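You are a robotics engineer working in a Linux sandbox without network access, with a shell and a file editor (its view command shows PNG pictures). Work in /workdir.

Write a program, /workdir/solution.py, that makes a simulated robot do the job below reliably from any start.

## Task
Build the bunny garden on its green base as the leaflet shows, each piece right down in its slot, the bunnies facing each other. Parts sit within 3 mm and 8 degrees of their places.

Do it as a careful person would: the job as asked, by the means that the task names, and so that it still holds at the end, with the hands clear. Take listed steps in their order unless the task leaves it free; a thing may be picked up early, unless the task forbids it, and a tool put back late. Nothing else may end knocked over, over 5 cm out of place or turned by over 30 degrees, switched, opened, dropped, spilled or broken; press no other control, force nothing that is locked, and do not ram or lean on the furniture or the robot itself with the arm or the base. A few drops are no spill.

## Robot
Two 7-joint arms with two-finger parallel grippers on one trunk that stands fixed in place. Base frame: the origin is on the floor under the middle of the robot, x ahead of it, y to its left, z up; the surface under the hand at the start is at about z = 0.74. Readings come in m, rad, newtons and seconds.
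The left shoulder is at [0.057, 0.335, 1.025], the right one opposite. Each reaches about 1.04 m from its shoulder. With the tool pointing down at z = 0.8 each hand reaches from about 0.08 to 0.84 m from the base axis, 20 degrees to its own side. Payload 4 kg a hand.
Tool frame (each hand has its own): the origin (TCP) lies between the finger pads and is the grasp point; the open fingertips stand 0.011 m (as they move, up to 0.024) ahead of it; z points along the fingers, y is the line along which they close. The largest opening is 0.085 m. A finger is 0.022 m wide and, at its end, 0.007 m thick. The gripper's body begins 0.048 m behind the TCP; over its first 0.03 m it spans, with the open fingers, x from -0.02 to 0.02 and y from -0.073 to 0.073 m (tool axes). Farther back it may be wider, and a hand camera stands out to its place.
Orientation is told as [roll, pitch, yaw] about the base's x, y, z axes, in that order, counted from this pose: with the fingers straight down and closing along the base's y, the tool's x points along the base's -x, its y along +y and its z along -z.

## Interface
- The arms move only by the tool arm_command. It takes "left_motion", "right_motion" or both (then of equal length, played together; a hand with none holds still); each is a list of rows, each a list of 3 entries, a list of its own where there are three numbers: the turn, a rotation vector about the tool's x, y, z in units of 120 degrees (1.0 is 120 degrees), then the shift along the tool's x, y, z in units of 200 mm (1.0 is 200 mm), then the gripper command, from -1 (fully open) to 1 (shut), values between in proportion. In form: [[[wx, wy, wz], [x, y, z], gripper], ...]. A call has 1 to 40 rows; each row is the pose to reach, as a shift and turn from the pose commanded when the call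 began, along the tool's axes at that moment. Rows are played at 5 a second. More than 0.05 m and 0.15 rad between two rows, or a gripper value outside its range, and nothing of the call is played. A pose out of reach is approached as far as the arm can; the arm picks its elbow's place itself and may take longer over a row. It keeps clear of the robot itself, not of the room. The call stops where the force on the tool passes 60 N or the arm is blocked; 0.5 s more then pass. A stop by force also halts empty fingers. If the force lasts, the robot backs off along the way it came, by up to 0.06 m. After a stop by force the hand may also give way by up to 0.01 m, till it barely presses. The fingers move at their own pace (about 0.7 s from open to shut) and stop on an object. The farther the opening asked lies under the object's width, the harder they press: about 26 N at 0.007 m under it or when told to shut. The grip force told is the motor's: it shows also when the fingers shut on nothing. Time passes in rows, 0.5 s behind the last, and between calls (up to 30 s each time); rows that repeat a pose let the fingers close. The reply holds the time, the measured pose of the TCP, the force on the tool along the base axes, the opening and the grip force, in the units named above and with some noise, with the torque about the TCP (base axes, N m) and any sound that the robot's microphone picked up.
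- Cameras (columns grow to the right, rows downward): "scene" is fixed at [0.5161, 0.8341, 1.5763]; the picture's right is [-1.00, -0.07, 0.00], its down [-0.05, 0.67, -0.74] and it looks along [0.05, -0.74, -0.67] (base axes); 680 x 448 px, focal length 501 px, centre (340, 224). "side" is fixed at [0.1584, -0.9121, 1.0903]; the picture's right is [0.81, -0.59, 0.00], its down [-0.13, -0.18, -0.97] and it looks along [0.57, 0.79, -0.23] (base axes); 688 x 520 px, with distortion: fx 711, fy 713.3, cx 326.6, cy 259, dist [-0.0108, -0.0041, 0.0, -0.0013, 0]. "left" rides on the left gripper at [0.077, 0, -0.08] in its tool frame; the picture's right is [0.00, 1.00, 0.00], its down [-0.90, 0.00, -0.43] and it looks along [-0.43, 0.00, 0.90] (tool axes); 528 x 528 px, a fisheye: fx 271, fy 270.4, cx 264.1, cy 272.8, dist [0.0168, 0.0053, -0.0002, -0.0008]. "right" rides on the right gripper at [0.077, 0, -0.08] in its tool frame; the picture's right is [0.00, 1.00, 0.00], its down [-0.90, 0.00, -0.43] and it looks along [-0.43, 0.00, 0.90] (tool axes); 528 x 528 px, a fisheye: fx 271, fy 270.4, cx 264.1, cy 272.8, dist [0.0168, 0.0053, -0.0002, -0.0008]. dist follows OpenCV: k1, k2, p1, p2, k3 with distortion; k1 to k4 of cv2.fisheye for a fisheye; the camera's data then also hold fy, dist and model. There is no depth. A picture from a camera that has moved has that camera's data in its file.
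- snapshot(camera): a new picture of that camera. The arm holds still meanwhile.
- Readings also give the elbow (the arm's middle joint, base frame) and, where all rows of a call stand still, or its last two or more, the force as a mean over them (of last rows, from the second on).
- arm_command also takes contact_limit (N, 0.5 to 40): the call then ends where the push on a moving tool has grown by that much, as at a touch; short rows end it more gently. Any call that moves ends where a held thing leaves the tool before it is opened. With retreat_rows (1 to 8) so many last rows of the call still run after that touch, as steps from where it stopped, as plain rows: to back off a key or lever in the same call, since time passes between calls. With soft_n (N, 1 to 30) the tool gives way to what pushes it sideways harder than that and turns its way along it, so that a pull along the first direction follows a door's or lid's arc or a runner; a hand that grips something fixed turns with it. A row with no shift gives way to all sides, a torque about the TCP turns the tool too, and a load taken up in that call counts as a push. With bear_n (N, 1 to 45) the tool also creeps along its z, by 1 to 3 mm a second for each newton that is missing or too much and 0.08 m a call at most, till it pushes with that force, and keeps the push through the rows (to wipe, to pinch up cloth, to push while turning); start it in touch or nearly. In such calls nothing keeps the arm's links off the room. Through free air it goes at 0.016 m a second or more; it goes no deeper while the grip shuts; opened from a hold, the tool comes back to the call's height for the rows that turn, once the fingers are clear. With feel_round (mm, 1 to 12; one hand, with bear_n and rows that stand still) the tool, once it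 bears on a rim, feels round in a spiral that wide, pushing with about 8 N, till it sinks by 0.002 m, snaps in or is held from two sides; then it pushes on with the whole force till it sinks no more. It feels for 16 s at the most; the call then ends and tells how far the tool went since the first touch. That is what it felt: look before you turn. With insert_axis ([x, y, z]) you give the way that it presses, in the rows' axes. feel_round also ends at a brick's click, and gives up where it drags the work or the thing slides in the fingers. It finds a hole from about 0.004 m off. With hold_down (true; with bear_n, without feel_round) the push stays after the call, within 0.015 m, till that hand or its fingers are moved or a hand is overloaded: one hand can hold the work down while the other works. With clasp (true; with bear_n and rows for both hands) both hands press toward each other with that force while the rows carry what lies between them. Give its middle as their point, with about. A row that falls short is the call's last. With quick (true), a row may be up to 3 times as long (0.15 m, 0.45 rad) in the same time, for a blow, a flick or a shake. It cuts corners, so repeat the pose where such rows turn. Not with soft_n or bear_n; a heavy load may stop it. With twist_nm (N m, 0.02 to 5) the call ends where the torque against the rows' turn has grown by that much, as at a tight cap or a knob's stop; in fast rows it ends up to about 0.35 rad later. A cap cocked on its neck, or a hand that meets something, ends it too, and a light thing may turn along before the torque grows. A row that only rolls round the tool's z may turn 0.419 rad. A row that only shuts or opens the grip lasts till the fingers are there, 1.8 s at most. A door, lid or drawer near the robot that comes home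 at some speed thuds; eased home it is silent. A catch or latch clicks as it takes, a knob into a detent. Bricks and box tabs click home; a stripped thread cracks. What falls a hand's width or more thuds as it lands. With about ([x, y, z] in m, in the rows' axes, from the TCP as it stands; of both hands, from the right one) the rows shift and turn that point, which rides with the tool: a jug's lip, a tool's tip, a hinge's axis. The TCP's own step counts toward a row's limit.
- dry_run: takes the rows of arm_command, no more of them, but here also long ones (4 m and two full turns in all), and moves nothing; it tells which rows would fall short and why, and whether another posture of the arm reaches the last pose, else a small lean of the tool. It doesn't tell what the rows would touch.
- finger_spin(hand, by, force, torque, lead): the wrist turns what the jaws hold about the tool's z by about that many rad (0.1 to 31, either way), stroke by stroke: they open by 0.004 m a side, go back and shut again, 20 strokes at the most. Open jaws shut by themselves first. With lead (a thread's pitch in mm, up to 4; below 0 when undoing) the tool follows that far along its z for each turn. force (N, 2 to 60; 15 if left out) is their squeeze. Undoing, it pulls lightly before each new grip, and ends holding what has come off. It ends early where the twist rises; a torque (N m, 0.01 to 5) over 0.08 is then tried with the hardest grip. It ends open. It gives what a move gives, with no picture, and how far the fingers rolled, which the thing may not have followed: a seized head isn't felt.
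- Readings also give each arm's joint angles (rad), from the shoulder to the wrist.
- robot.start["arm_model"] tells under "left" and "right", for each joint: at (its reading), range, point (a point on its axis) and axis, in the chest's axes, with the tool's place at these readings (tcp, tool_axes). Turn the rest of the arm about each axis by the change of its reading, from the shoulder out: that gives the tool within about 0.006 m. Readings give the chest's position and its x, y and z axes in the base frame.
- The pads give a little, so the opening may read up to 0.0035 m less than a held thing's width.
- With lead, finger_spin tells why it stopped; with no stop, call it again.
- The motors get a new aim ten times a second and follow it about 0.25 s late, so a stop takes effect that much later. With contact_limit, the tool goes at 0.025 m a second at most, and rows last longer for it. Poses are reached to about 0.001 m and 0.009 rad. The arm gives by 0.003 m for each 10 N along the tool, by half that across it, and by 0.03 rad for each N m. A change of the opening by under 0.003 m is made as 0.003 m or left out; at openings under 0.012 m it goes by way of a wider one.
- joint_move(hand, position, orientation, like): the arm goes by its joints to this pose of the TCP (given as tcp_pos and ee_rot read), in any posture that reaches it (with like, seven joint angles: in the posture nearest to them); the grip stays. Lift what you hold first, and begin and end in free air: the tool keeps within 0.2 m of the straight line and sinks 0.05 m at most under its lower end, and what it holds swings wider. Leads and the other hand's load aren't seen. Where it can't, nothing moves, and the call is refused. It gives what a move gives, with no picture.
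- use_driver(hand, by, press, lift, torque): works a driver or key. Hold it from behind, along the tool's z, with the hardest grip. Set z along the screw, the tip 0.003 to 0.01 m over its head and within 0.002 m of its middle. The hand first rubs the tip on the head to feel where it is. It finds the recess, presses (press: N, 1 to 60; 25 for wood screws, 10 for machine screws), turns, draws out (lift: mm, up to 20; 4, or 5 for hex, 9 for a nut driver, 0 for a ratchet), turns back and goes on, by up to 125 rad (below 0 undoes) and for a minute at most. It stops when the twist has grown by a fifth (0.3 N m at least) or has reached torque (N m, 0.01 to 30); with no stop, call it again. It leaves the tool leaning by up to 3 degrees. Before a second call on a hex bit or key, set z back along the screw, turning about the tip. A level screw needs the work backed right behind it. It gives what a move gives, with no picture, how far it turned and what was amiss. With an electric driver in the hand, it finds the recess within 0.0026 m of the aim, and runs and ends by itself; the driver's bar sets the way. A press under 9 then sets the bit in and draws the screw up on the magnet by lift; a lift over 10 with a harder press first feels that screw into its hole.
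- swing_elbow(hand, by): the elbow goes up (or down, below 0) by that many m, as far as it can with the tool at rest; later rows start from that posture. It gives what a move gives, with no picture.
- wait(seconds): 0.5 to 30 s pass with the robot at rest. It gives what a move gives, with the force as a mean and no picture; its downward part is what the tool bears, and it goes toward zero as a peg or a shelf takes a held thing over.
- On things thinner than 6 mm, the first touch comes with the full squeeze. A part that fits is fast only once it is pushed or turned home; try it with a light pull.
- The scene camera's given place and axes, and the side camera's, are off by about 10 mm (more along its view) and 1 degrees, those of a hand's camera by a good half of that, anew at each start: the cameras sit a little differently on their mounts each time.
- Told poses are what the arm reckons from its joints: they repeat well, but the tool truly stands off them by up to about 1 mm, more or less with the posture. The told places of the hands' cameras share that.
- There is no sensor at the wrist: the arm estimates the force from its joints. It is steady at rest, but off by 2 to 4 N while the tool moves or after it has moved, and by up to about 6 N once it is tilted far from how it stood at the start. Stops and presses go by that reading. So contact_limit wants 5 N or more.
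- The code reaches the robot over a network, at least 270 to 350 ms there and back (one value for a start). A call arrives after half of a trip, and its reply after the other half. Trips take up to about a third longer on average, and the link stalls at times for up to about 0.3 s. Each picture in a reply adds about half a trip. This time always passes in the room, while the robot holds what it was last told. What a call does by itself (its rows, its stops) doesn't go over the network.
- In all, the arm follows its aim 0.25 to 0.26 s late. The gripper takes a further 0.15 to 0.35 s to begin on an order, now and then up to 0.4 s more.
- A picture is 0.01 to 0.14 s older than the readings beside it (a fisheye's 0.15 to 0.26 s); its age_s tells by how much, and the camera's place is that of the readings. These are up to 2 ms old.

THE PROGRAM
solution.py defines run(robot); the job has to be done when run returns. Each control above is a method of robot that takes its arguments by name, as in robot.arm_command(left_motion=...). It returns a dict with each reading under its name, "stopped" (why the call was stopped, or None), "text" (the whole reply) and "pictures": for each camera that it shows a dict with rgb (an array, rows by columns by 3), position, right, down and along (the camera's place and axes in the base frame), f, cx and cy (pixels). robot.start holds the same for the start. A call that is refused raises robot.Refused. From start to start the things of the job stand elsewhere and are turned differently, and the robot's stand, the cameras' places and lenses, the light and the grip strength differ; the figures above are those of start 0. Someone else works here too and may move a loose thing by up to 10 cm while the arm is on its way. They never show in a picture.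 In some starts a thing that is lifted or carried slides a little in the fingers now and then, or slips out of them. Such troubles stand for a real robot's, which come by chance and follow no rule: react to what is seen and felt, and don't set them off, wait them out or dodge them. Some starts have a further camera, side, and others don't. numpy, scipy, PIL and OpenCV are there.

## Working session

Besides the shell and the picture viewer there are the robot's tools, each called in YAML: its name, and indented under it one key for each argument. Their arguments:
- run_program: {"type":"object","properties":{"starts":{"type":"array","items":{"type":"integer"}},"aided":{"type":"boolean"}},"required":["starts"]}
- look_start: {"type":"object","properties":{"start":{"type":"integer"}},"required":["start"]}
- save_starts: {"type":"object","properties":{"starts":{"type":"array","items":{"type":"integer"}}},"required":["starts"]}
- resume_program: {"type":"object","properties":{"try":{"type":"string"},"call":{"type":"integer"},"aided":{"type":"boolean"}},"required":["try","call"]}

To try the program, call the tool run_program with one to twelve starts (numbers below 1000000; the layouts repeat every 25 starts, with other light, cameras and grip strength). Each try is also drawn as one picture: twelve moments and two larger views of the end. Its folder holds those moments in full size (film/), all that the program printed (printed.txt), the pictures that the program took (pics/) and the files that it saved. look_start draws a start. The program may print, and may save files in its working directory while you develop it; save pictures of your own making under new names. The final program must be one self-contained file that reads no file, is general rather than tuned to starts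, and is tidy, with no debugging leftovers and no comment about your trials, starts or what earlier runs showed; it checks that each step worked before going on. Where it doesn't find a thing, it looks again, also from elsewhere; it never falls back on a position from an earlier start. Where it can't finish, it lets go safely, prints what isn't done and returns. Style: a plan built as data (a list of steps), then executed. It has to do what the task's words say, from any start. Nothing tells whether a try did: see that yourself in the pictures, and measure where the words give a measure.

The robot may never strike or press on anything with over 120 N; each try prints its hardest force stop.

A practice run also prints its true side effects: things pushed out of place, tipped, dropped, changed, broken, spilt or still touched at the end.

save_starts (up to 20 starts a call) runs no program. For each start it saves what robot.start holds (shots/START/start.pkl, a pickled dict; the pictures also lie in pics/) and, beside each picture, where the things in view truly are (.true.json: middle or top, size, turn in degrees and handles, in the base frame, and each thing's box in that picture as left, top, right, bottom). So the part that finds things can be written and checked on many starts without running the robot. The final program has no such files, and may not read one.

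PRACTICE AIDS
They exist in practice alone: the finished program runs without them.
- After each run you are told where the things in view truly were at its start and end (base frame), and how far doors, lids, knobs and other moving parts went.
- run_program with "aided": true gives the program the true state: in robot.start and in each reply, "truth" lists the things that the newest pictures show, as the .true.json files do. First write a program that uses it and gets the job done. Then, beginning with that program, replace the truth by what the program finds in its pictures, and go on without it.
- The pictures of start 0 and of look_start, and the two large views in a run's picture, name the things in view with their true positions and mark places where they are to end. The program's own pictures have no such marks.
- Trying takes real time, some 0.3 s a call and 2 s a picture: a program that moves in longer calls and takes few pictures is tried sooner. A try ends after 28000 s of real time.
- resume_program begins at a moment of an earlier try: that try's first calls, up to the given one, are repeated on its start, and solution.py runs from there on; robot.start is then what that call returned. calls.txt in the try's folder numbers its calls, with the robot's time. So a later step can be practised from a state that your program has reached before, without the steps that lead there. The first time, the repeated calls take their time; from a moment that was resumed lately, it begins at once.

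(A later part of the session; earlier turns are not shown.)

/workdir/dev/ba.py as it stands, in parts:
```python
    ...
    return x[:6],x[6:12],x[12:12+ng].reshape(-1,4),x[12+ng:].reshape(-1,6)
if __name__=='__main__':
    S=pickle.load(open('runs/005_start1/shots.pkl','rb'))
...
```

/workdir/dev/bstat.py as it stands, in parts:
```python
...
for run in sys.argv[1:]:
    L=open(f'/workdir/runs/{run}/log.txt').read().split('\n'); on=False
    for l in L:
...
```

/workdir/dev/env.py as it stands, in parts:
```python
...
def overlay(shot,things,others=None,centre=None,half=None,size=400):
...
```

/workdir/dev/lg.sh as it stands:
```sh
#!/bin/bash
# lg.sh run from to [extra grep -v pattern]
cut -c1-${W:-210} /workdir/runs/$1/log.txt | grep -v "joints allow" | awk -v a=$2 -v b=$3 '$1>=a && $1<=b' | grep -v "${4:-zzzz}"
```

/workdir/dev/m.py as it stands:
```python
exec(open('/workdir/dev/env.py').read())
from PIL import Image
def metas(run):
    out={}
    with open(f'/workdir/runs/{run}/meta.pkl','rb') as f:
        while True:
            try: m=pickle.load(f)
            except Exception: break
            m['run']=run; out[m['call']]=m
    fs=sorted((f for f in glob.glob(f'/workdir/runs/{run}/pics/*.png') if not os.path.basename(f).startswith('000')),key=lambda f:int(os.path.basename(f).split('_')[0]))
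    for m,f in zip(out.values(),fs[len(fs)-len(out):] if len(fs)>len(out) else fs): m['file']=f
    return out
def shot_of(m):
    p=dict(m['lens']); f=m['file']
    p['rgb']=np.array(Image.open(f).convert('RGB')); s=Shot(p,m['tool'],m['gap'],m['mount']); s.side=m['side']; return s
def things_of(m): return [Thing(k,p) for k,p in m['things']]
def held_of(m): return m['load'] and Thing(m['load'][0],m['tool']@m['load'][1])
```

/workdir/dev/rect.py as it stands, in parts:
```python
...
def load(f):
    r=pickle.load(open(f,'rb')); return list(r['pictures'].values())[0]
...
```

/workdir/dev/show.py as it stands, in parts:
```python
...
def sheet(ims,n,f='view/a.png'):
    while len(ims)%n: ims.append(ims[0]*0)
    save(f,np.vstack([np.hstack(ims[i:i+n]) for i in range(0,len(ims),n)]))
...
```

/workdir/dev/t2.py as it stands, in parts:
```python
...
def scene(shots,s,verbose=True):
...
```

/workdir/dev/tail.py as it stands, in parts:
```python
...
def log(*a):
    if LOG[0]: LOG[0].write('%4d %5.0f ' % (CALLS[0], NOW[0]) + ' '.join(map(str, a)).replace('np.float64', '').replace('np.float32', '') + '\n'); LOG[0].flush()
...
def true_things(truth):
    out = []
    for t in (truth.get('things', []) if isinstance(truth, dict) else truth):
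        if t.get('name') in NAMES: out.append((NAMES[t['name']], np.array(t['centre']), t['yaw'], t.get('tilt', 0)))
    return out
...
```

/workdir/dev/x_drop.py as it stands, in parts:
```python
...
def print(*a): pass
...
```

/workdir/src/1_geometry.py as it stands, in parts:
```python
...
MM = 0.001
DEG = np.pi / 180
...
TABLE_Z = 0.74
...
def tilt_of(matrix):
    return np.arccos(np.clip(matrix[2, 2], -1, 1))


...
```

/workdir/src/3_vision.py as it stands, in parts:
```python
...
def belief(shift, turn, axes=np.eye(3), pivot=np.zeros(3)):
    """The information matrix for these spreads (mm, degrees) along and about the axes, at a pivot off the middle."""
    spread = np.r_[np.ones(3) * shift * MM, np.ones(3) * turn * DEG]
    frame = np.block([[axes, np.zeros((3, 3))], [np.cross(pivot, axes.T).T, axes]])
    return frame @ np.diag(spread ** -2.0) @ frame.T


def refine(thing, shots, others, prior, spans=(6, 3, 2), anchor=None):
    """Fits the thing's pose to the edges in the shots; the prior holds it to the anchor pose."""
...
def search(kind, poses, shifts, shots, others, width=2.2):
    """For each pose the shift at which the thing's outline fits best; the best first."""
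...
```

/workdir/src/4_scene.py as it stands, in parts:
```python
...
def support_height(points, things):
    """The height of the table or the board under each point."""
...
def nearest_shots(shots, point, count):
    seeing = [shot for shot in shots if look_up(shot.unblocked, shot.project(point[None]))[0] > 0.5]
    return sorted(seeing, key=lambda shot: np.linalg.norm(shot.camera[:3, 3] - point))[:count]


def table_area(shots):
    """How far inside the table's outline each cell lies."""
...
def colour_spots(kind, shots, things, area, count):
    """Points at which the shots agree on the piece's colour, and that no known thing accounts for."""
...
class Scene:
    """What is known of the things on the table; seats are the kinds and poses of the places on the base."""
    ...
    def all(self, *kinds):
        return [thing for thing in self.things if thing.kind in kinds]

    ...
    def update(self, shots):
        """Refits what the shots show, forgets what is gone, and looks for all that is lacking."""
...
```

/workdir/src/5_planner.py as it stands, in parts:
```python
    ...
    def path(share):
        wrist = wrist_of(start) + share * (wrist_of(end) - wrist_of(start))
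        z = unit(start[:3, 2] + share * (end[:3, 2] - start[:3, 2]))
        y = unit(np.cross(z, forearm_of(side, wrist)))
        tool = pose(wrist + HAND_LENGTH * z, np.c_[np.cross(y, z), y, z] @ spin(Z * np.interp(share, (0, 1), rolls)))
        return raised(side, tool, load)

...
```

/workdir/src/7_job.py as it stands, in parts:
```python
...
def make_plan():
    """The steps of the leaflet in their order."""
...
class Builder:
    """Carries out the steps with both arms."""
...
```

```bash
cd /workdir && W=175 dev/lg.sh 018_start6 416 700 "shot\|board\|doubt \[\]\|settle\|view\|refit [^f]\|touch" | awk '{if($3=="held"||$3=="at"){n++; if(n>10 && n%9>1) next}; print}' | head -70
```

```text
 416   962    ~ left ['stopped in row 6 (left hand): the held thing left the tool; the commanded pose is now the measured one']
 416   962 MISHAP back right fence the fence slipped out of the fingers
 424   975    refit fence 0.62 760 [-0.1  0.1 -0.5]
 424   975    refit fence 0.66 736 [-0.   0.3 -0.4]
 424   975 scene lacks {'fence': 1} seated XXXXXXXXX.......
 454  1036    refit fence 0.64 587 [ 0.2 -0.1  0.3]
 454  1036    refit fence 0.63 652 [ 0.  -0.1  0.3]
 454  1036    refit fence 0.71 714 [ 0.2  0.8 -1.3]
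 454  1036 scene lacks {'fence': 1} seated XXXXXXXXX.......
 484  1111    refit fence 0.57 627 [-0.3  0.5 -0. ]
 484  1111    refit fence 0.66 501 [0.4 0.1 0.6]
 484  1111 scene lacks {'fence': 1} seated XXXXXXXXX.......
 514  1187    refit fence 0.62 611 [-0.1 -0.4  0.3]
 514  1187    refit fence 0.63 656 [-0.2  0.2  0.3]
 514  1187    refit fence 0.67 647 [-0.6 -0.3 -0.3]
 514  1187 scene lacks {'fence': 1} seated XXXXXXXXX.......
 514  1187 PICK fence left cost 1.1 w6 tip [33.  0. 31.] lean 38 | pick 0.0 at [0.716 0.256 0.743] tilt 0 open 18 back q [ 1.4 -1.2] r 0.692 | drop 0.2 q [0.8 1.2] r 0.521
 518  1220    seen 0.69 151 [-0.3  0.1 -0.1] [ 0.3 -0.1  0.1] | vs truth [0.6 0.4 0.5] y0 t0/0
 521  1226    grip 6.0 [0.4 0.1 0.1]
 523  1230 DROP back right fence 0.2 at [ 0.576 -0.14   0.75 ] tilt 0 open 15 back
 526  1243    held 0.71 109 [-0.3  0.2  0.1] [-0.1  0.2 -0. ] | vs truth [0.7 0.6 0.9] y0 t0/0
 530  1253    held 0.72 599 [-0.5 -0.4  0.7] [ 0.3 -0.1  0.3] | vs truth [ 0.7 -0.5  1.5] y-0 t0/0
 530  1253    at [ 0.7  1.  23.8] [ 0.1  0.1 -0.7] h 23.7..23.8 rise 0.0
 536  1261    held 0.58 427 [ 1.2 -0.6  0. ] [0.3 0.5 0.1] | vs truth [1.4 0.2 0.5] y0 t0/0
 536  1261    at [0.5 1.  0.2] [-0.1 -0.3 -0.2] h -0.0..0.5 rise 0.0
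 541  1268    placed 0.7 708 [ 0.1 -0.9 -0.9] 0.2 | vs truth [ 0.7 -0.3 -0.7] y-0 t0/0
 542  1272 PICK fence left cost 11.0 w6 tip [ 1.  0. 31.] lean 8 | pick 0.3 at [0.76  0.254 0.743] tilt 0 open 18 back q [1.4 1.5] r 0.708 | drop 10.7 q [0.9 1.4] r 0.577
 546  1284    seen 0.71 184 [-0.1  0.5  0. ] [-0.3 -0.7 -0. ] | vs truth [0.7 0.1 0.7] y-0 t1/0
 549  1290    grip 6.0 [0.2 0.1 0.3]
 551  1294 DROP left fence 10.7 at [0.628 0.262 0.742] tilt 0 open 15 back
 553  1296    held 0.71 150 [ 0.1 -0.   0.1] [-0.   0.   0.1] | vs truth [0.1 0.9 1.3] y-1 t0/1
 557  1309    held 0.67 381 [-0.4 -0.   0.6] [-0.1 -0.  -0.1] | vs truth [0.3 0.8 0.2] y1 t0/0
 557  1309    at [ 0.6 -1.  23.1] [-0.3 -0.2 -0. ] h 22.9..23.2 rise 0.0
 559  1314    ~ short left [0.8 0.  6.5] 0.4 [0.136, 0.848, 0.171, 1.358, -0.314, 0.96, 1.796] [0.95 1.38] 0.577
 561  1316    ~ short left [2.6 0.1 6.7] 0.5 [0.129, 0.853, 0.166, 1.349, -0.314, 0.97, 1.794] [0.95 1.38] 0.576
 564  1319    held 0.65 373 [ 1.2  0.  -4.4] [-0.   0.5  0. ] | vs truth [0.3 0.3 0. ] y0 t1/0
 564  1319    at [ 0.1  1.6 12.7] [ 0.5 -0.3 -0.2] h 12.4..13.0 rise 0.0
 566  1323    ~ short left [2.3 0.8 5.4] 0.5 [0.145, 0.862, 0.185, 1.349, -0.323, 0.967, 1.794] [0.95 1.36] 0.578
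 568  1326    ~ short left [1.7 0.2 5.2] 0.6 [0.15, 0.864, 0.188, 1.344, -0.318, 0.974, 1.782] [0.96 1.37] 0.579
 571  1328 DROP left fence 10.7 at [0.628 0.262 0.742] tilt 0 open 15 back
 581  1357    ~ short left [ 1.8 -0.7  5.7] 0.4 [0.148, 0.86, 0.187, 1.353, -0.321, 0.963, 1.789] [0.95 1.36] 0.577
 583  1360    ~ short left [ 1.9 -0.7  5.8] 0.5 [0.143, 0.864, 0.182, 1.349, -0.319, 0.967, 1.798] [0.95 1.37] 0.578
 588  1367    ~ short left [-1.5  0.2  5.1] 0.7 [0.145, 0.864, 0.18, 1.353, -0.311, 0.963, 1.782] [0.93 1.35] 0.576
 591  1368    held 0.69 374 [ 0.2  0.  -0.3] [0.  0.1 0.1] | vs truth [-0.2 -0.4 -0.3] y-0 t0/0
 591  1368    at [ 0.4 -0.1 12.7] [-0.  -0.2  0.1] h 12.6..12.9 rise 0.0
 601  1382    ~ short left [-0.5 -0.   5.1] 0.4 [0.147, 0.866, 0.173, 1.347, -0.293, 0.962, 1.768] [0.94 1.36] 0.577
 606  1388    ~ short left [-0.1 -1.1  5.2] 0.5 [0.147, 0.859, 0.168, 1.363, -0.291, 0.946, 1.761] [0.95 1.34] 0.577
 609  1390    at [ 1.2 -1.  12.9] [-0.  -0.1  0.4] h 12.9..12.9 rise 0.0
 613  1394    held 0.7 371 [-1.3 -0.1 -0. ] [ 0.  -0.   0.1] | vs truth [ 0.3 -0.3 -0.2] y0 t0/0
 615  1398    ~ short left [ 0.6 -1.5  5.6] 0.4 [0.14, 0.86, 0.161, 1.356, -0.279, 0.949, 1.761] [0.95 1.34] 0.577
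 617  1401    ~ short left [ 1.3 -1.2  5.5] 0.4 [0.141, 0.864, 0.161, 1.351, -0.276, 0.953, 1.758] [0.95 1.35] 0.578
 622  1407    ~ short left [0.9 1.2 5.3] 0.4 [0.141, 0.873, 0.157, 1.328, -0.265, 0.976, 1.747] [0.96 1.34] 0.581
 624  1410    ~ short left [1.  0.5 5.2] 0.5 [0.147, 0.869, 0.159, 1.339, -0.262, 0.96, 1.74] [0.96 1.35] 0.581
 629  1416    ~ short left [ 1.9 -0.2  5.6] 0.3 [0.14, 0.864, 0.148, 1.354, -0.26, 0.946, 1.745] [0.95 1.33] 0.576
 631  1419    ~ short left [ 1.9 -0.3  5.5] 0.7 [0.136, 0.862, 0.145, 1.36, -0.262, 0.941, 1.74] [0.94 1.34] 0.576
 634  1421 DROP left fence 10.7 at [0.628 0.262 0.742] tilt 0 open 15 back
 638  1432    held 0.72 157 [ 0.4 -0.   0.1] [-0.1  0.2 -0.2] | vs truth [-0.1  0.3 -0.5] y0 t1/1
 642  1446    held 0.67 371 [-0.1 -0.2 -0.3] [ 0.2 -0.1 -0. ] | vs truth [ 0.5  0.1 -0.7] y0 t0/0
 644  1450    ~ short left [-0.5  0.9  5.8] 0.3 [0.131, 0.866, 0.126, 1.351, -0.236, 0.944, 1.723] [0.94 1.34] 0.578
 646  1453    ~ short left [1.7 0.1 5.5] 0.3 [0.124, 0.869, 0.12, 1.347, -0.236, 0.948, 1.726] [0.95 1.34] 0.578
 651  1459    ~ short left [-0.5 -0.7  5.5] 0.6 [0.138, 0.862, 0.143, 1.361, -0.257, 0.937, 1.747] [0.93 1.33] 0.574
 653  1462    ~ short left [ 0.9 -0.8  5.5] 0.2 [0.14, 0.866, 0.143, 1.354, -0.255, 0.941, 1.74] [0.94 1.34] 0.576
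 662  1472    ~ short left [0.1 0.9 5.1] 0.3 [0.138, 0.869, 0.14, 1.351, -0.243, 0.946, 1.731] [0.94 1.33] 0.576
 665  1474    held 0.73 359 [ 0.2 -0.1  0.1] [0.  0.2 0.1] | vs truth [ 0.7  0.1 -0.5] y0 t0/0
 665  1474    at [-1.1  0.4 12.6] [-0.1 -0.1 -0.3] h 12.5..12.7 rise 0.0
 671  1482    ~ short left [-0.3  1.3  4.9] 0.3 [0.136, 0.867, 0.133, 1.353, -0.234, 0.944, 1.721] [0.94 1.32] 0.577
 680  1492    ~ short left [-0.2 -1.2  5.1] 0.2 [0.134, 0.871, 0.127, 1.346, -0.223, 0.948, 1.714] [0.95 1.32] 0.578
 683  1494    at [-1.2  0.2 12.6] [-0.1 -0.  -0. ] h 12.6..12.7 rise 0.0
 687  1498    held 0.73 356 [ 0.  -0.1  0.1] [-0.   0.1  0.2] | vs truth [ 0.1  0.9 -0.5] y0 t0/0
 689  1502    ~ short left [1.6 0.  5.3] 0.2 [0.136, 0.864, 0.12, 1.36, -0.216, 0.934, 1.705] [0.93 1.32] 0.574
```

```bash
cd /workdir && cat src/3_vision.py
```

```text
# ---------------------------------------------------------------- pictures

# Hue (degrees), saturation and brightness (the table's is 1): each rises over the first pair and falls over the second.
ANY = (-2, -1, 998, 999)
COLOURS = {
    'lawn': ((70, 85, 130, 145), (.10, .20, .75, .9), (.1, .2, 9, 10)),
    'green': ((68, 90, 160, 175), (.25, .42, 9, 10), (.05, .12, 9, 10)),
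    'soil': ((2, 10, 30, 38), (.15, .25, .65, .8), (.3, .45, 9, 10)),
    'red': ((-22, -12, 14, 22), (.25, .42, 9, 10), (.1, .2, 9, 10)),
    'pink': ((-65, -48, 3, 18), (.05, .13, .7, .85), (.15, .3, 9, 10)),
    'blue': ((170, 185, 225, 240), (.12, .25, 9, 10), (.12, .25, 9, 10)),
    'purple': ((240, 255, 300, 320), (.08, .17, 9, 10), (.04, .1, 9, 10)),
    'band': (ANY, (-2, -1, .2, .35), (.1, .2, 9, 10)),
    'orange': ((10, 18, 40, 48), (.55, .72, 9, 10), (.2, .4, 9, 10)),
    'wood': ((18, 28, 52, 66), (.08, .17, .8, .95), (.1, .25, 9, 10)),
    'beige': ((23, 27, 32, 34), (.12, .22, .68, .82), (.5, .8, 9, 10)),
    'black': (ANY, ANY, (-2, -1, .38, .62)),
    'white': (ANY, (-2, -1, .19, .29), (.3, .5, 9, 10)),
    'paper': (ANY, (-2, -1, .1, .2), (.95, 1.15, 9, 10)),
    'table': (ANY, (-2, -1, .1, .17), (.45, .6, 9, 10)),
}
WOOD_HUE = 35.3
ALIKE = {'wood': ('beige',), 'black': ('table',), 'green': ('lawn',), 'lawn': ('green',),
         'white': ('paper', 'table', 'wood'), 'band': ('table', 'wood')}


def look_up(image, pixels):
    grid = pixels.reshape(-1, pixels.shape[-2], 2).astype(np.float32)
    values = cv2.remap(image, grid, None, cv2.INTER_LINEAR, borderMode=cv2.BORDER_REPLICATE)
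    return values.reshape(pixels.shape[:-1] + image.shape[2:])


def told_camera(picture):
    axes = np.stack([picture['right'], picture['down'], picture['along']], axis=1)
    return pose(picture['position'], Rotation.from_matrix(axes).as_matrix())


def cast(origin, points, things):
    """Along the line of sight to each point: how much nearer the first thing is, its colour and its index."""
    rays = unit(points - origin)
    nearest, colours, owners = np.full(len(rays), 9.0), np.full(len(rays), 'table', 'U6'), np.full(len(rays), -1)
    for index, thing in enumerate(things):
        offset = thing.middle - origin
        near = np.flatnonzero(rays @ offset > np.sqrt(max(offset @ offset - thing.shape.radius ** 2, 0)))
        local = carry(inverse(thing.pose), origin), rays[near] @ thing.pose[:3, :3]
        for solid in thing.shape.solids if len(near) else ():
            distance = solid.entry(*local)
            first = distance < nearest[near]
            hit = near[first]
            nearest[hit], colours[hit], owners[hit] = distance[first], solid.colour, index
    return np.linalg.norm(points - origin, axis=1) - nearest, colours, owners


class Shot:
    """A picture of a hand camera; mount is the true camera's pose in the frame of the told one."""

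    def __init__(self, picture, tool, gap, mount):
        self.lens, self.told = picture, told_camera(picture)
        self.tool, self.camera = tool, self.told @ mount
        self.hand = Thing('hand', tool, Shape(hand_shape(round(gap / MM)).solids[:9]))
        self.maps = {}
        rgb = np.asarray(picture['rgb'], np.float32)
        self.image = cv2.GaussianBlur(rgb / self.table_colour(rgb), (0, 0), 0.6)

    def table_colour(self, rgb):
        grid = np.mgrid[0.5:0.85:0.01, -0.55:0.55:0.01, TABLE_Z:TABLE_Z + 0.5].reshape(3, -1).T
        pixels = self.project(grid)
        colours = look_up(rgb, pixels)[self.in_view(pixels)]
        grey = colours[(np.ptp(colours, axis=1) < 0.18 * colours.max(1)) & (colours.min(1) > 60) & (colours.max(1) < 250)]
        return np.median(grey, axis=0) if len(grey) > 40 else np.float32([160, 160, 160])

    def project(self, points):
        local = (points - self.camera[:3, 3]) @ self.camera[:3, :3]
        across = np.maximum(np.hypot(local[..., 0], local[..., 1]), 1e-9)
        angle = np.minimum(np.arctan2(across, local[..., 2]), 1.5)
        scale = angle * np.polyval([*self.lens['dist'][::-1], 1], angle ** 2) / across
        return local[..., :2] * scale[..., None] * (self.lens['f'], self.lens['fy']) + (self.lens['cx'], self.lens['cy'])

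    def gradient(self, points):
        """Pixels per metre that the points move along each axis."""
        return (self.project(points[..., None, :] + np.eye(3) * 1e-5) - self.project(points)[..., None, :]) / 1e-5

    def in_view(self, pixels):
        rows, columns = self.lens['rgb'].shape[:2]
        radius = np.hypot(pixels[..., 0] - self.lens['cx'], pixels[..., 1] - self.lens['cy'])
        return (radius < 1.07 * self.lens['f']) & np.all((pixels > 4) & (pixels < (columns - 5, rows - 5)), axis=-1)

    def likeness(self, colour):
        """How well each pixel fits a colour, from 0 to 1."""
        if colour not in self.maps:
            hue, saturation, value = cv2.split(cv2.cvtColor(self.image, cv2.COLOR_RGB2HSV))
            windows = COLOURS[colour]
            if colour == 'beige':
                wood = (self.likeness('wood') > 0.9) * ramp(hue, 31, 33) * ramp(hue, 46, 42) * ramp(saturation, 0.5, 0.42)
                hue = hue - cv2.blur(wood * (hue - WOOD_HUE), (91, 91)) / (cv2.blur(wood, (91, 91)) + 0.03)
            if windows[0] != ANY:
                middle = np.mean(windows[0])
                hue = (hue - middle + 180) % 360 + middle - 180
            fits = [ramp(v, a, b) * ramp(v, d, c) for v, (a, b, c, d) in zip((hue, saturation, value), windows)]
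            self.maps[colour] = np.prod(fits, axis=0).astype(np.float32)
        return self.maps[colour]

    def move(self, correction):
        self.camera, self.tool = correction @ self.camera, correction @ self.tool
        self.hand.pose = self.tool

    def cover(self, things):
        """The pixels that these things take up."""
        mask = np.zeros(self.image.shape[:2], np.uint8)
        for thing in things:
            for solid in thing.shape.solids:
                pixels = self.project(carry(thing.pose, solid.wires)).round().astype(np.int32)
                cv2.fillConvexPoly(mask, cv2.convexHull(pixels), 1)
        return cv2.dilate(mask, np.ones((7, 7), np.uint8))

    @cached_property
    def image_with_beige(self):
        return np.dstack([self.image, 0.2 * cv2.GaussianBlur(self.likeness('beige'), (0, 0), 0.8)])

    @cached_property
    def unblocked(self):
        pixels = np.indices(self.image.shape[:2])[::-1].transpose(1, 2, 0)
        return (self.in_view(pixels) & (self.cover([self.hand]) == 0)).astype(np.float32)


class Outline:
    """The edges of a thing that a shot should show, as points with outward normals a pixel or half a millimetre long."""

    def __init__(self, shot, thing, others):
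        place, stretch, first, second, colour, mark = thing.shape.edges
        sight = unit(carry(inverse(thing.pose), shot.camera[:3, 3]) - place)
        facing = np.stack([dot(first, sight), dot(second, sight)])
        rim = ~mark & (facing[0] * facing[1] < 0)
        crease = ~mark & (facing.min(0) > 0.15) & (dot(first, second) < 0.3)
        keep = rim | crease | mark & (facing[0] > 0.2)
        across = np.cross(stretch, sight)[keep]
        outward = unit(across) * np.sign(dot(across, np.where(mark[:, None], second, first + second)[keep]))[:, None]
        points, outward = carry(thing.pose, place[keep]), outward @ thing.pose[:3, :3].T
        finest = np.linalg.norm(points - shot.camera[:3, 3], axis=1) / shot.lens['f']
        pixel = np.maximum(finest, 0.5 * MM)
        nudge = outward * pixel[:, None]
        probes = np.vstack([points, points - 1.5 * nudge, points + 1.5 * nudge, points - 4 * nudge, points + 4 * nudge])
        cover, seen, owner = (part.reshape(5, -1) for part in cast(shot.camera[:3, 3], probes, [thing, shot.hand, *others]))
        colour, rim, mark = colour[keep], rim[keep], mark[keep]
        clear = (cover[0] < 1.5 * MM) & ~((seen == 'hand') & (cover > 0)).any(0) & shot.in_view(shot.project(points))
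        clear &= mark | (owner[1] == 0) & (seen[1] == colour) & ~(rim & (owner[2] == 0) & (seen[2] == colour))
        clear &= ~((colour == 'black') & (seen[2] == 'hand')) & ~((colour == 'beige') & (owner[2] == 0))
        alike = np.array([out == own or out in ALIKE.get(own, ()) for own, out in zip(colour, seen[2])], bool)
        self.shot, self.points, self.colours = shot, points[clear], colour[clear]
        self.image = shot.image_with_beige if 'beige' in colour else shot.image
        self.distinct, self.leeway = (mark | ~alike)[clear], np.hypot(1.1, 0.8 * MM / pixel[clear])
        self.weights = (np.linalg.norm(across, axis=1) / pixel * np.where(rim & ~alike | mark, 1, 0.5))[clear]
        self.pixels, self.slopes = shot.project(self.points), shot.gradient(self.points)
        normals, zoom = unit(np.einsum('ni,nij->nj', outward[clear], self.slopes)), (pixel / finest)[clear, None]
        self.normals, self.pulls = normals * zoom, np.einsum('nij,nj->ni', self.slopes, normals) / zoom

    def evidence(self, pixels, width):
        """How much the picture looks like these edges at the pixels (places by points by 2), from 0 to 1."""
        inner, outer = pixels - width * self.normals, pixels + width * self.normals
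        step = np.linalg.norm(look_up(self.image, outer) - look_up(self.image, inner), axis=-1)
        score = step ** 2 / (step ** 2 + 0.12 ** 2)
        for colour in np.unique(self.colours):
            chosen, likeness = self.colours == colour, self.shot.likeness(colour)
            inside = look_up(likeness, inner[:, chosen])
            if colour == 'beige':
                inside = np.maximum(inside, 0.6 * look_up(self.shot.likeness('wood'), inner[:, chosen]))
            score[:, chosen] *= 1 - 0.85 * self.distinct[chosen] * look_up(likeness, outer[:, chosen])
            if colour == 'black':
                dark, light = (look_up(self.image, side[:, chosen]).max(-1) + 0.03 for side in (inner, outer))
                score[:, chosen] = np.maximum(score[:, chosen], 0.7 * ramp(light / dark, 1.15, 1.6))
            score[:, chosen] *= inside
        return score

    def offsets(self, span):
        """How far out along its normal each edge is found, in pixels, and how clearly."""
        steps = np.arange(-span, span + 0.1, 0.5)
        pixels = self.pixels + steps[:, None, None] * self.normals
        slope = np.linalg.norm(look_up(self.image, pixels + 0.7 * self.normals)
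                               - look_up(self.image, pixels - 0.7 * self.normals), axis=-1)
        peak = (slope[1:-1] >= slope[:-2]) & (slope[1:-1] > slope[2:])
        clarity = (self.evidence(pixels, 1.8) * ramp(slope, 0.02, 0.08))[1:-1] * peak
        best = (clarity * np.exp(-(steps[1:-1, None] / span) ** 2)).argmax(0)
        column = np.arange(len(best))
        before, at, after = (slope[best + k, column] for k in range(3))
        fine = np.clip(0.25 * (before - after) / np.minimum(before - 2 * at + after, -1e-6), -0.25, 0.25)
        return steps[best + 1] + fine, clarity[best, column]


@dataclass
class Fit:
    pose: np.ndarray
    support: float
    length: float
    information: np.ndarray

    @property
    def merit(self):
        return self.support * self.length / (self.length + 100)


def outlines_of(thing, shots, others):
    others = [other for other in others if other is not thing]
    outlines = [Outline(shot, thing, others) for shot in shots]
    return [outline for outline in outlines if len(outline.points) > 3]


def belief(shift, turn, axes=np.eye(3), pivot=np.zeros(3)):
    """The information matrix for these spreads (mm, degrees) along and about the axes, at a pivot off the middle."""
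    spread = np.r_[np.ones(3) * shift * MM, np.ones(3) * turn * DEG]
    frame = np.block([[axes, np.zeros((3, 3))], [np.cross(pivot, axes.T).T, axes]])
    return frame @ np.diag(spread ** -2.0) @ frame.T


def refine(thing, shots, others, prior, spans=(6, 3, 2), anchor=None):
    """Fits the thing's pose to the edges in the shots; the prior holds it to the anchor pose."""
    trial = Thing(thing.kind, thing.pose, thing.shape)
    anchor = Thing(thing.kind, thing.pose if anchor is None else anchor, thing.shape)
    others = [other for other in others if other is not thing]
    for span in spans:
        outlines = outlines_of(trial, shots, others)
        if not outlines:
            return Fit(trial.pose, 0.0, 0.0, prior)
        found, clarity = np.hstack([outline.offsets(span) for outline in outlines])
        weights = np.hstack([outline.weights for outline in outlines])
        pull = np.vstack([outline.pulls for outline in outlines])
        rows = np.c_[pull, np.cross(np.vstack([outline.points for outline in outlines]) - trial.middle, pull)]
        drift = np.r_[trial.middle - anchor.middle, spin_of(trial.pose[:3, :3] @ anchor.pose[:3, :3].T)]
        step = np.zeros(6)
        for scale in np.geomspace(span / 2, max(span / 6, 0.45), 5):
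            trust = 0.5 * weights * clarity / (1 + ((found - rows @ step) / scale) ** 2) ** 2
            information = rows.T * trust @ rows + prior
            step = np.linalg.solve(information, rows.T @ (trust * found) - prior @ drift)
        trial.pose = shifted(turned(trial.pose, step[3:], trial.middle), step[:3])
    agreement = clarity * np.exp(-((found - rows @ step) / np.hstack([outline.leeway for outline in outlines])) ** 2)
    main = np.hstack([outline.colours for outline in outlines]) == thing.shape.solids[0].colour
    support = min(weights @ agreement / weights.sum(), 1.3 * (weights * main) @ agreement / (weights @ main + 1e-6))
    return Fit(trial.pose, support, weights.sum(), information)


def shift_grid(level, upward, step):
    axes = [np.arange(-round(span / step), round(span / step) + 1) * step * MM for span in (level, level, upward)]
    return np.stack(np.meshgrid(*axes), axis=-1).reshape(-1, 3)


def search(kind, poses, shifts, shots, others, width=2.2):
    """For each pose the shift at which the thing's outline fits best; the best first."""
    ranked = []
    for start in poses:
        total, length = np.zeros(len(shifts)), 20.0
        for outline in outlines_of(Thing(kind, start), shots, others):
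            pixels = outline.pixels + (shifts @ outline.slopes).swapaxes(0, 1)
            total += outline.evidence(pixels, width) @ outline.weights
            length += outline.weights.sum()
        ranked.append((total.max() / length, shifted(start, shifts[total.argmax()])))
    return sorted(ranked, key=lambda entry: -entry[0])
```

```bash
cd /workdir && cat > /tmp/a.py <<'E'
exec(open('/workdir/dev/m.py').read())
M=metas('018_start6'); ims=[]
for c in [c for c in M if 417<=c<=424][:4]:
    m=M[c]; s=shot_of(m); ims.append(overlay(s,[],[],(0.649,0.259,0.752),0.11,300))
M=metas('017_start8')
c=max(M); 
sheet(ims,4)
E
python3 /tmp/a.py
```

```text
(no output)
```

View /workdir/view/a.png

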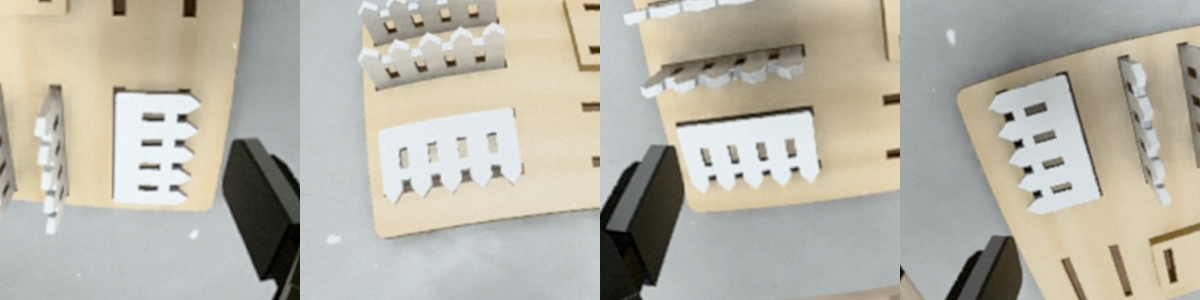

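```bash
cd /workdir && cat > dev/b_drop.py <<'E'
"""b_drop.py [-p] [-k kind] runs.. : re-finds (and plans for) each dropped piece from the look after the drop"""
exec(open('/workdir/dev/m.py').read())
import re
def events(run):
    out=[]
    for l in open(f'/workdir/runs/{run}/log.txt'):
        m=re.search(r'MISHAP .* the (.*) (was dropped|slipped out)',l)
        if m: out.append((int(l.split()[0]),m.group(1)))
    return out
def builder_at(M,c,area):
    b=Builder.__new__(Builder); b.plan=make_plan(); b.scene=Scene([(s.kind,s.seat) for s in b.plan]); b.scene.things=things_of(M[c]); b.scene.area=area; b.moves=Counter(); b.failed=[]
    return b
def area_of(M): return table_area([shot_of(M[c]) for c in list(M)[:14]])
def case(M,call,kind,area):
    cs=[c for c in M if c>call][:4]; b=builder_at(M,cs[0],area); shots=[shot_of(M[c]) for c in cs]
    tr={tuple(t[1]):t for c in cs for t in true_things(M[c]['truth']) if t[0]==kind}
    tr=[t for t in tr.values() if all(np.linalg.norm(t[1]-p.middle)>0.006 for p in b.scene.all(kind))]
    return b,shots,tr
if __name__=='__main__':
  args=sys.argv[1:]; only=args[args.index('-k')+1] if '-k' in args else ''
  for run in [a for a in args if a[0]=='0']:
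    M=metas(run); area=area_of(M)
    for call,kind in events(run):
        if only not in kind or not [c for c in M if c>call]: continue
        b,shots,tr=case(M,call,kind,area); old=list(b.scene.things); t0=time.process_time(); b.scene.update(shots); dt=time.process_time()-t0
        new=[p for p in b.scene.all(kind) if p not in old]; txt=''
        for p in new:
            f=refine(p,shots,b.scene.things,belief(.3,.3),spans=(2,)); e=min([np.linalg.norm(t[1]-p.middle)/MM for t in tr],default=-1)
            txt+=' found t%.0f s%.2f e%.0f'%(tilt_of(p.pose)/DEG,f.support,e)+(' BAD' if e>3.5 else '')
        where=[(next((x.kind for x in b.scene.all('base','rack','tray') if support_height(t[1][None],[x])[0]>TABLE_Z),'table'),round((t[1][2]-TABLE_Z)/MM),int(t[3])) for t in tr]
        pickle.dump(([(t.kind,t.pose) for t in b.scene.things],area,[b.scene.things.index(p) for p in new]),open(f'/tmp/case_{run}_{call}.pkl','wb'))
        print(run[:3]+run[9:],call,kind,where,txt or 'NONE','%.0fs'%dt,flush=True)
E
(python3 dev/b_drop.py 017_start6 017_start7 017_start8 > /tmp/o1 2>&1 &  python3 dev/b_drop.py 017_start10 017_start20 015_start1 015_start23 018_start1 018_start6 018_start14 > /tmp/o2 2>&1; wait); cat /tmp/o1 /tmp/o2 | tr -d "'(),"
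```

```text
0176 41 door [rack 41 90]  found t0 s0.33 e11 BAD 5s
0176 88 window [table 3 90]  found t90 s0.75 e0 5s
0176 146 roof [table 33 10]  found t11 s0.73 e0 5s
0176 475 green tree [base 67 0]  found t0 s0.72 e0 6s
0176 595 egg []  found t0 s0.89 e-1 2s
0176 764 beige bunny [table 11 103]  found t103 s0.52 e0 4s
0176 820 fence [table 20 111] NONE 18s
0176 1272 fence [table 24 89 rack 12 90] NONE 19s
0177 40 door [rack 42 0]  found t1 s0.67 e1 2s
0177 86 window [table 3 90]  found t90 s0.67 e1 8s
0177 192 roof [tray 36 0]  found t1 s0.75 e1 4s
0177 433 green tree [base 67 0]  found t0 s0.70 e1 1s
0177 462 pink tree [rack 51 57] NONE 7s
0177 719 egg []  found t0 s0.77 e-1 4s
0177 800 black bunny [base 36 0]  found t0 s0.67 e1 6s
0177 924 fence [base 39 0]  found t0 s0.58 e1 4s
0177 1036 carrot [base 40 0]  found t1 s0.59 e1 9s
0178 49 door [base 50 0]  found t0 s0.70 e2 3s
0178 71 window [rack 42 8]  found t8 s0.80 e1 6s
0178 119 roof [tray 32 6]  found t6 s0.75 e1 4s
0178 190 pink tree [rack 23 101] NONE 11s
0178 288 egg []  found t0 s0.88 e-1 1s
0178 334 black bunny [table 30 32] NONE 11s
0178 628 beige bunny [table 11 103] NONE 15s
0178 722 fence [rack 12 90] NONE 13s
0178 776 fence [rack 12 90 base 39 0]  found t1 s0.62 e2 16s
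0178 889 carrot [table -731 90 base 26 89]  found t89 s0.56 e1 17s
01710 40 door [rack 42 0]  found t1 s0.65 e1 2s
01710 140 green tree [base 23 90]  found t90 s0.50 e2 22s
01710 206 pink tree [table 15 88]  found t88 s0.56 e1 26s
01710 335 egg [] NONE 2s
01710 595 black bunny [tray 20 103]  found t105 s0.62 e0 4s
01710 706 beige bunny [table 11 103]  found t102 s0.54 e1 2s
01710 874 fence [rack 31 0]  found t0 s0.59 e0 1s
01710 988 fence [base 44 7]  found t7 s0.64 e1 10s
01710 1073 carrot [base 40 0]  found t1 s0.58 e0 4s
01720 62 door [base 23 90]  found t90 s0.73 e1 4s
01720 120 window [rack 42 8]  found t8 s0.77 e1 5s
01720 177 roof [base 82 0]  found t1 s0.68 e1 6s
01720 292 roof [table 27 0]  found t1 s0.72 e1 7s
01720 341 green tree [rack 59 0]  found t0 s0.72 e1 2s
01720 431 egg [] NONE 1s
01720 609 black bunny [base 36 0]  found t0 s0.67 e1 2s
01720 666 beige bunny [base 31 84]  found t95 s0.38 e2 7s
01720 751 fence [rack 35 5]  found t1 s0.39 e9 BAD 1s
01720 923 fence [base 45 24] NONE 12s
01720 943 carrot [table -731 90 table 30 0]  found t0 s0.69 e1 14s
01720 997 pink tree [rack 59 0]  found t0 s0.70 e1 7s
0151 568 fence [rack 35 5]  found t5 s0.68 e1 7s
01523 253 black bunny [tray 35 0]  found t0 s0.76 e0 4s
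0181 269 beige bunny [table 17 96] NONE 8s
0181 453 fence [rack 35 4]  found t2 s0.41 e7 BAD 1s
0186 416 fence [rack 12 90] NONE 10s
01814 242 black bunny [table 11 104] NONE 11s
01814 485 black bunny [table -729 103] NONE 3s
```

```bash
cd /workdir && cat > dev/b_case.py <<'E'
__name__='x'
exec(open('/workdir/dev/b_drop.py').read())
HARD=[('017_start6',41,'door'),('017_start6',820,'fence'),('017_start7',462,'pink tree'),('017_start8',190,'pink tree'),('017_start8',334,'black bunny'),('017_start8',628,'beige bunny'),('017_start8',722,'fence'),('017_start20',666,'beige bunny'),('017_start20',751,'fence'),('017_start20',923,'fence'),('018_start1',269,'beige bunny'),('018_start1',453,'fence'),('018_start6',416,'fence'),('018_start14',242,'black bunny'),('017_start6',1272,'fence')]
def hard(i):
    run,call,kind=HARD[i]; f=f'/tmp/area_{run}.pkl'; M=metas(run)
    if not os.path.exists(f): pickle.dump(area_of(M),open(f,'wb'))
    return (kind,*case(M,call,kind,pickle.load(open(f,'rb'))))
E
cat > /tmp/a.py <<'E'
exec(open('/workdir/dev/b_case.py').read())
ims=[]
for i in range(len(HARD)):
    kind,b,shots,tr=hard(i); p=tr[0][1]
    sp=colour_spots(kind,shots,b.scene.things,b.scene.area,4)
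    ns=nearest_shots(shots,p,4)
    print(i,kind,len(ns),[round(np.linalg.norm(s.camera[:3,3]-p),2) for s in ns],[int(np.linalg.norm(s-p)/MM) for s in sp])
    ims.append(overlay((ns or shots)[0],[],[],p,0.08,240))
sheet(ims,5)
E
python3 /tmp/a.py
```

```text
0 door 4 [np.float64(0.22), np.float64(0.24), np.float64(0.25), np.float64(0.26)] [13]
1 fence 4 [np.float64(0.25), np.float64(0.26), np.float64(0.27), np.float64(0.28)] [241, 145, 382, 98]
2 pink tree 3 [np.float64(0.22), np.float64(0.29), np.float64(0.33)] [8]
3 pink tree 4 [np.float64(0.24), np.float64(0.25), np.float64(0.26), np.float64(0.28)] [23, 182, 183]
4 black bunny 4 [np.float64(0.23), np.float64(0.27), np.float64(0.28), np.float64(0.3)] [12, 211, 146, 186]
5 beige bunny 3 [np.float64(0.26), np.float64(0.31), np.float64(0.34)] [379, 344, 200, 71]
6 fence 4 [np.float64(0.25), np.float64(0.27), np.float64(0.28), np.float64(0.29)] [310, 169, 337, 153]
7 beige bunny 4 [np.float64(0.24), np.float64(0.25), np.float64(0.25), np.float64(0.26)] [3, 297, 188, 175]
8 fence 4 [np.float64(0.23), np.float64(0.25), np.float64(0.26), np.float64(0.27)] [291, 261, 208, 433]
9 fence 4 [np.float64(0.23), np.float64(0.23), np.float64(0.24), np.float64(0.25)] [297, 686, 270, 465]
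10 beige bunny 4 [np.float64(0.25), np.float64(0.26), np.float64(0.26), np.float64(0.27)] [9, 344, 227, 118]
11 fence 4 [np.float64(0.24), np.float64(0.26), np.float64(0.26), np.float64(0.27)] [313, 480, 277, 396]
12 fence 4 [np.float64(0.25), np.float64(0.27), np.float64(0.28), np.float64(0.29)] [258, 395, 476, 380]
13 black bunny 4 [np.float64(0.24), np.float64(0.28), np.float64(0.28), np.float64(0.29)] [18, 122, 63, 79]
14 fence 0 [] [251, 174, 260, 683]
```

View /workdir/view/a.png

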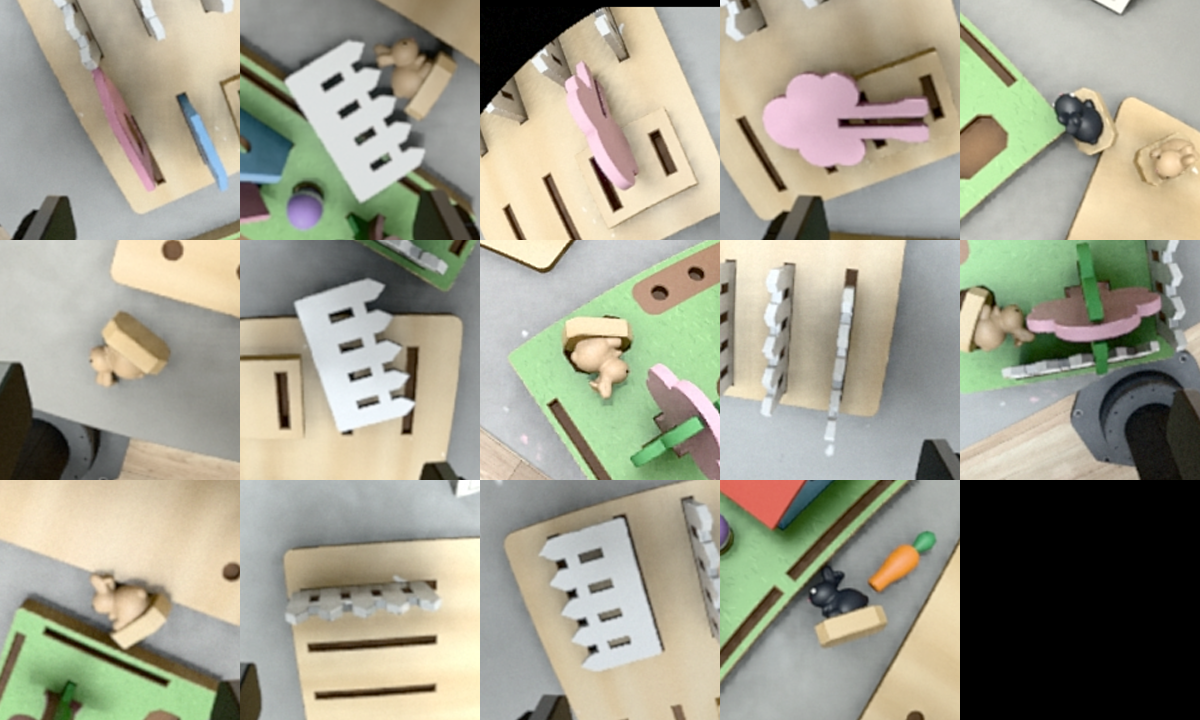

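```bash
cd /workdir && sed -n 1,125p src/2_shapes.py; sed -n 1,22p src/1_geometry.py; grep -n "^def " src/1_geometry.py
```

```text
# ---------------------------------------------------------------- shapes (sizes in mm)

def bounds(corners):
    """The middle and half the size of the box round these points, and the radius of the ball."""
    middle = (corners.min(0) + corners.max(0)) / 2
    return middle, np.ptp(corners, axis=0) / 2, np.linalg.norm(corners - middle, axis=1).max()


class Solid:
    """A convex lump of one colour."""

    def __init__(self, corners, colour):
        self.colour = colour
        self.hull = ConvexHull(np.array(corners, float) * MM)
        self.corners = self.hull.points[self.hull.vertices]
        self.planes = np.unique(self.hull.equations.round(6), axis=0).astype(np.float32)
        self.middle, self.half, self.radius = bounds(self.corners)

    def outside(self, points):
        return (points @ self.planes[:, :3].T + self.planes[:, 3]).max(-1)

    def edges(self):
        """Each edge as its two ends and the normals of its two faces."""
        hull = self.hull
        for face, others in enumerate(hull.neighbors):
            for corner, other in enumerate(others):
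                normals = hull.equations[[face, other], :3]
                if other > face and normals[0] @ normals[1] < 0.9999:
                    yield (*hull.points[np.delete(hull.simplices[face], corner)], *normals)

    @cached_property
    def wires(self):
        """The corners, and points along the long edges."""
        lines = [np.linspace(a, b, int(np.linalg.norm(b - a) / (8 * MM)) + 2)[1:-1] for a, b, *_ in self.edges()]
        return np.vstack([self.corners, *lines])

    def skin(self, step):
        for a, b, c in self.hull.points[self.hull.simplices]:
            count = int(max(np.linalg.norm([b - a, c - a, c - b], axis=1)) / step) + 1
            u, v = np.mgrid[:count + 1, :count + 1].reshape(2, -1) / count
            yield (a + np.outer(u, b - a) + np.outer(v, c - a))[u + v < 1.001]

    def entry(self, origin, rays):
        """How far each ray goes until it meets the solid."""
        offset = self.middle - origin
        distance = np.full(len(rays), np.inf)
        near = rays @ offset > np.sqrt(max(offset @ offset - self.radius ** 2, 0))
        if near.any():
            slope = rays[near].astype(np.float32) @ self.planes[:, :3].T + 1e-12
            cross = -(self.planes[:, :3] @ origin + self.planes[:, 3]).astype(np.float32) / slope
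            enter = np.where(slope < 0, cross, -np.inf).max(1)
            leave = np.where(slope > 0, cross, np.inf).min(1)
            distance[near] = np.where((enter < leave) & (enter > 0), enter, np.inf)
        return distance


class Shape:
    """Solids, and marks (outline, colour round it) on the level top of the first solid."""

    def __init__(self, solids, marks=(), step=3.0):
        self.solids, self.marks, self.step = solids, marks, step * MM
        self.corners = np.vstack([solid.corners for solid in solids])
        self.middle, self.half, self.radius = bounds(self.corners)

    def outside(self, points):
        return np.min([solid.outside(points) for solid in self.solids], axis=0)

    def nearest(self, points, limit):
        """How near the points come to the shape, up to a limit."""
        points = points[np.all(np.abs(points - self.middle) < self.half + limit, axis=1)]
        for solid in self.solids if len(points) else ():
            near = np.all(np.abs(points - solid.middle) < solid.half + max(limit, 0), axis=1)
            limit = solid.outside(points[near]).min(initial=limit)
        return limit

    @cached_property
    def wires(self):
        return np.vstack([solid.wires for solid in self.solids])

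    @cached_property
    def cloud(self):
        points = np.vstack([part for solid in self.solids for part in solid.skin(self.step * 0.7)])
        points = np.vstack([self.corners, points])
        points = points[self.outside(points) > -0.3 * MM]
        return points[np.unique(np.floor(points / (self.step * 0.8)), axis=0, return_index=True)[1]]

    @cached_property
    def edges(self):
        """Points along all edges: place, stretch, the normals of both faces, colour, is a mark."""
        lines = [(*edge, solid.colour, False) for solid in self.solids for edge in solid.edges()]
        top = self.solids[0].corners[:, 2].max()
        for outline, colour in self.marks:
            ring = np.c_[np.array(outline) * MM, np.full(len(outline), top)]
            for a, b in zip(ring, np.roll(ring, -1, axis=0)):
                lines.append((a, b, Z, unit(np.cross(Z, b - a)), colour, True))
        rows = []
        for a, b, *rest in lines:
            count = int(np.linalg.norm(b - a) / self.step) + 1
            rows += [(a + (b - a) * (k + 0.5) / count, (b - a) / count, *rest) for k in range(count)]
        place, stretch, first, second, colour, mark = map(np.array, zip(*rows))
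        bare = np.all([self.outside(place + 0.3 * MM * normal) > 0 for normal in (first, second)], axis=0)
        return [column[bare | mark] for column in (place, stretch, first, second, colour, mark)]


def circle(x, y, radius, count=20):
    angles = np.arange(count) * 2 * np.pi / count
    return np.c_[x + radius * np.cos(angles), y + radius * np.sin(angles)]


def oblong(x, y, length, width, cut=0.0):
    """A counter-clockwise rectangle, perhaps with its corners cut off."""
    a, b = length / 2, width / 2
    half = [(a, cut - b), (a, b - cut), (a - cut, b), (cut - a, b)] if cut else [(a, -b), (a, b)]
    return np.vstack([half, -np.array(half)]) + (x, y)


def prism(outline, low, high, colour):
    return Solid([(x, y, z) for x, y in outline for z in (low, high)], colour)


def board(outline, colour, thickness=6):
    return Solid([(x, y, z) for x, z in outline for y in (-thickness / 2, thickness / 2)], colour)


"""Builds the bunny garden on its green base, in the order of the leaflet.

The hand cameras are calibrated on the base, every thing is found by fitting its outline to
the pictures, and each piece is moved with a grasp that is planned for reach and clearance.
"""
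from collections import Counter
from contextlib import suppress
from dataclasses import dataclass
from functools import cached_property, lru_cache, partial, reduce
from itertools import chain, product

import cv2
import numpy as np
from scipy import ndimage
from scipy.optimize import least_squares
from scipy.spatial import ConvexHull, cKDTree
from scipy.spatial.transform import Rotation

MM = 0.001
DEG = np.pi / 180
X, Y, Z = np.eye(3)
TABLE_Z = 0.74
27:def unit(v):
31:def dot(a, b):
35:def pose(position=(0, 0, 0), rotation=np.eye(3)):
41:def spin(vector):
45:def spin_of(rotation):
49:def flat_pose(x, y, z, yaw=0.0):
56:def inverse(matrix):
60:def carry(matrix, points):
64:def shifted(matrix, shift):
68:def turned(matrix, vector, about):
74:def blend(a, b, share):
79:def apart(a, b):
85:def turn_between(a, b):
91:def tilt_of(matrix):
95:def yaw_of(matrix):
99:def ramp(value, zero, one):
```

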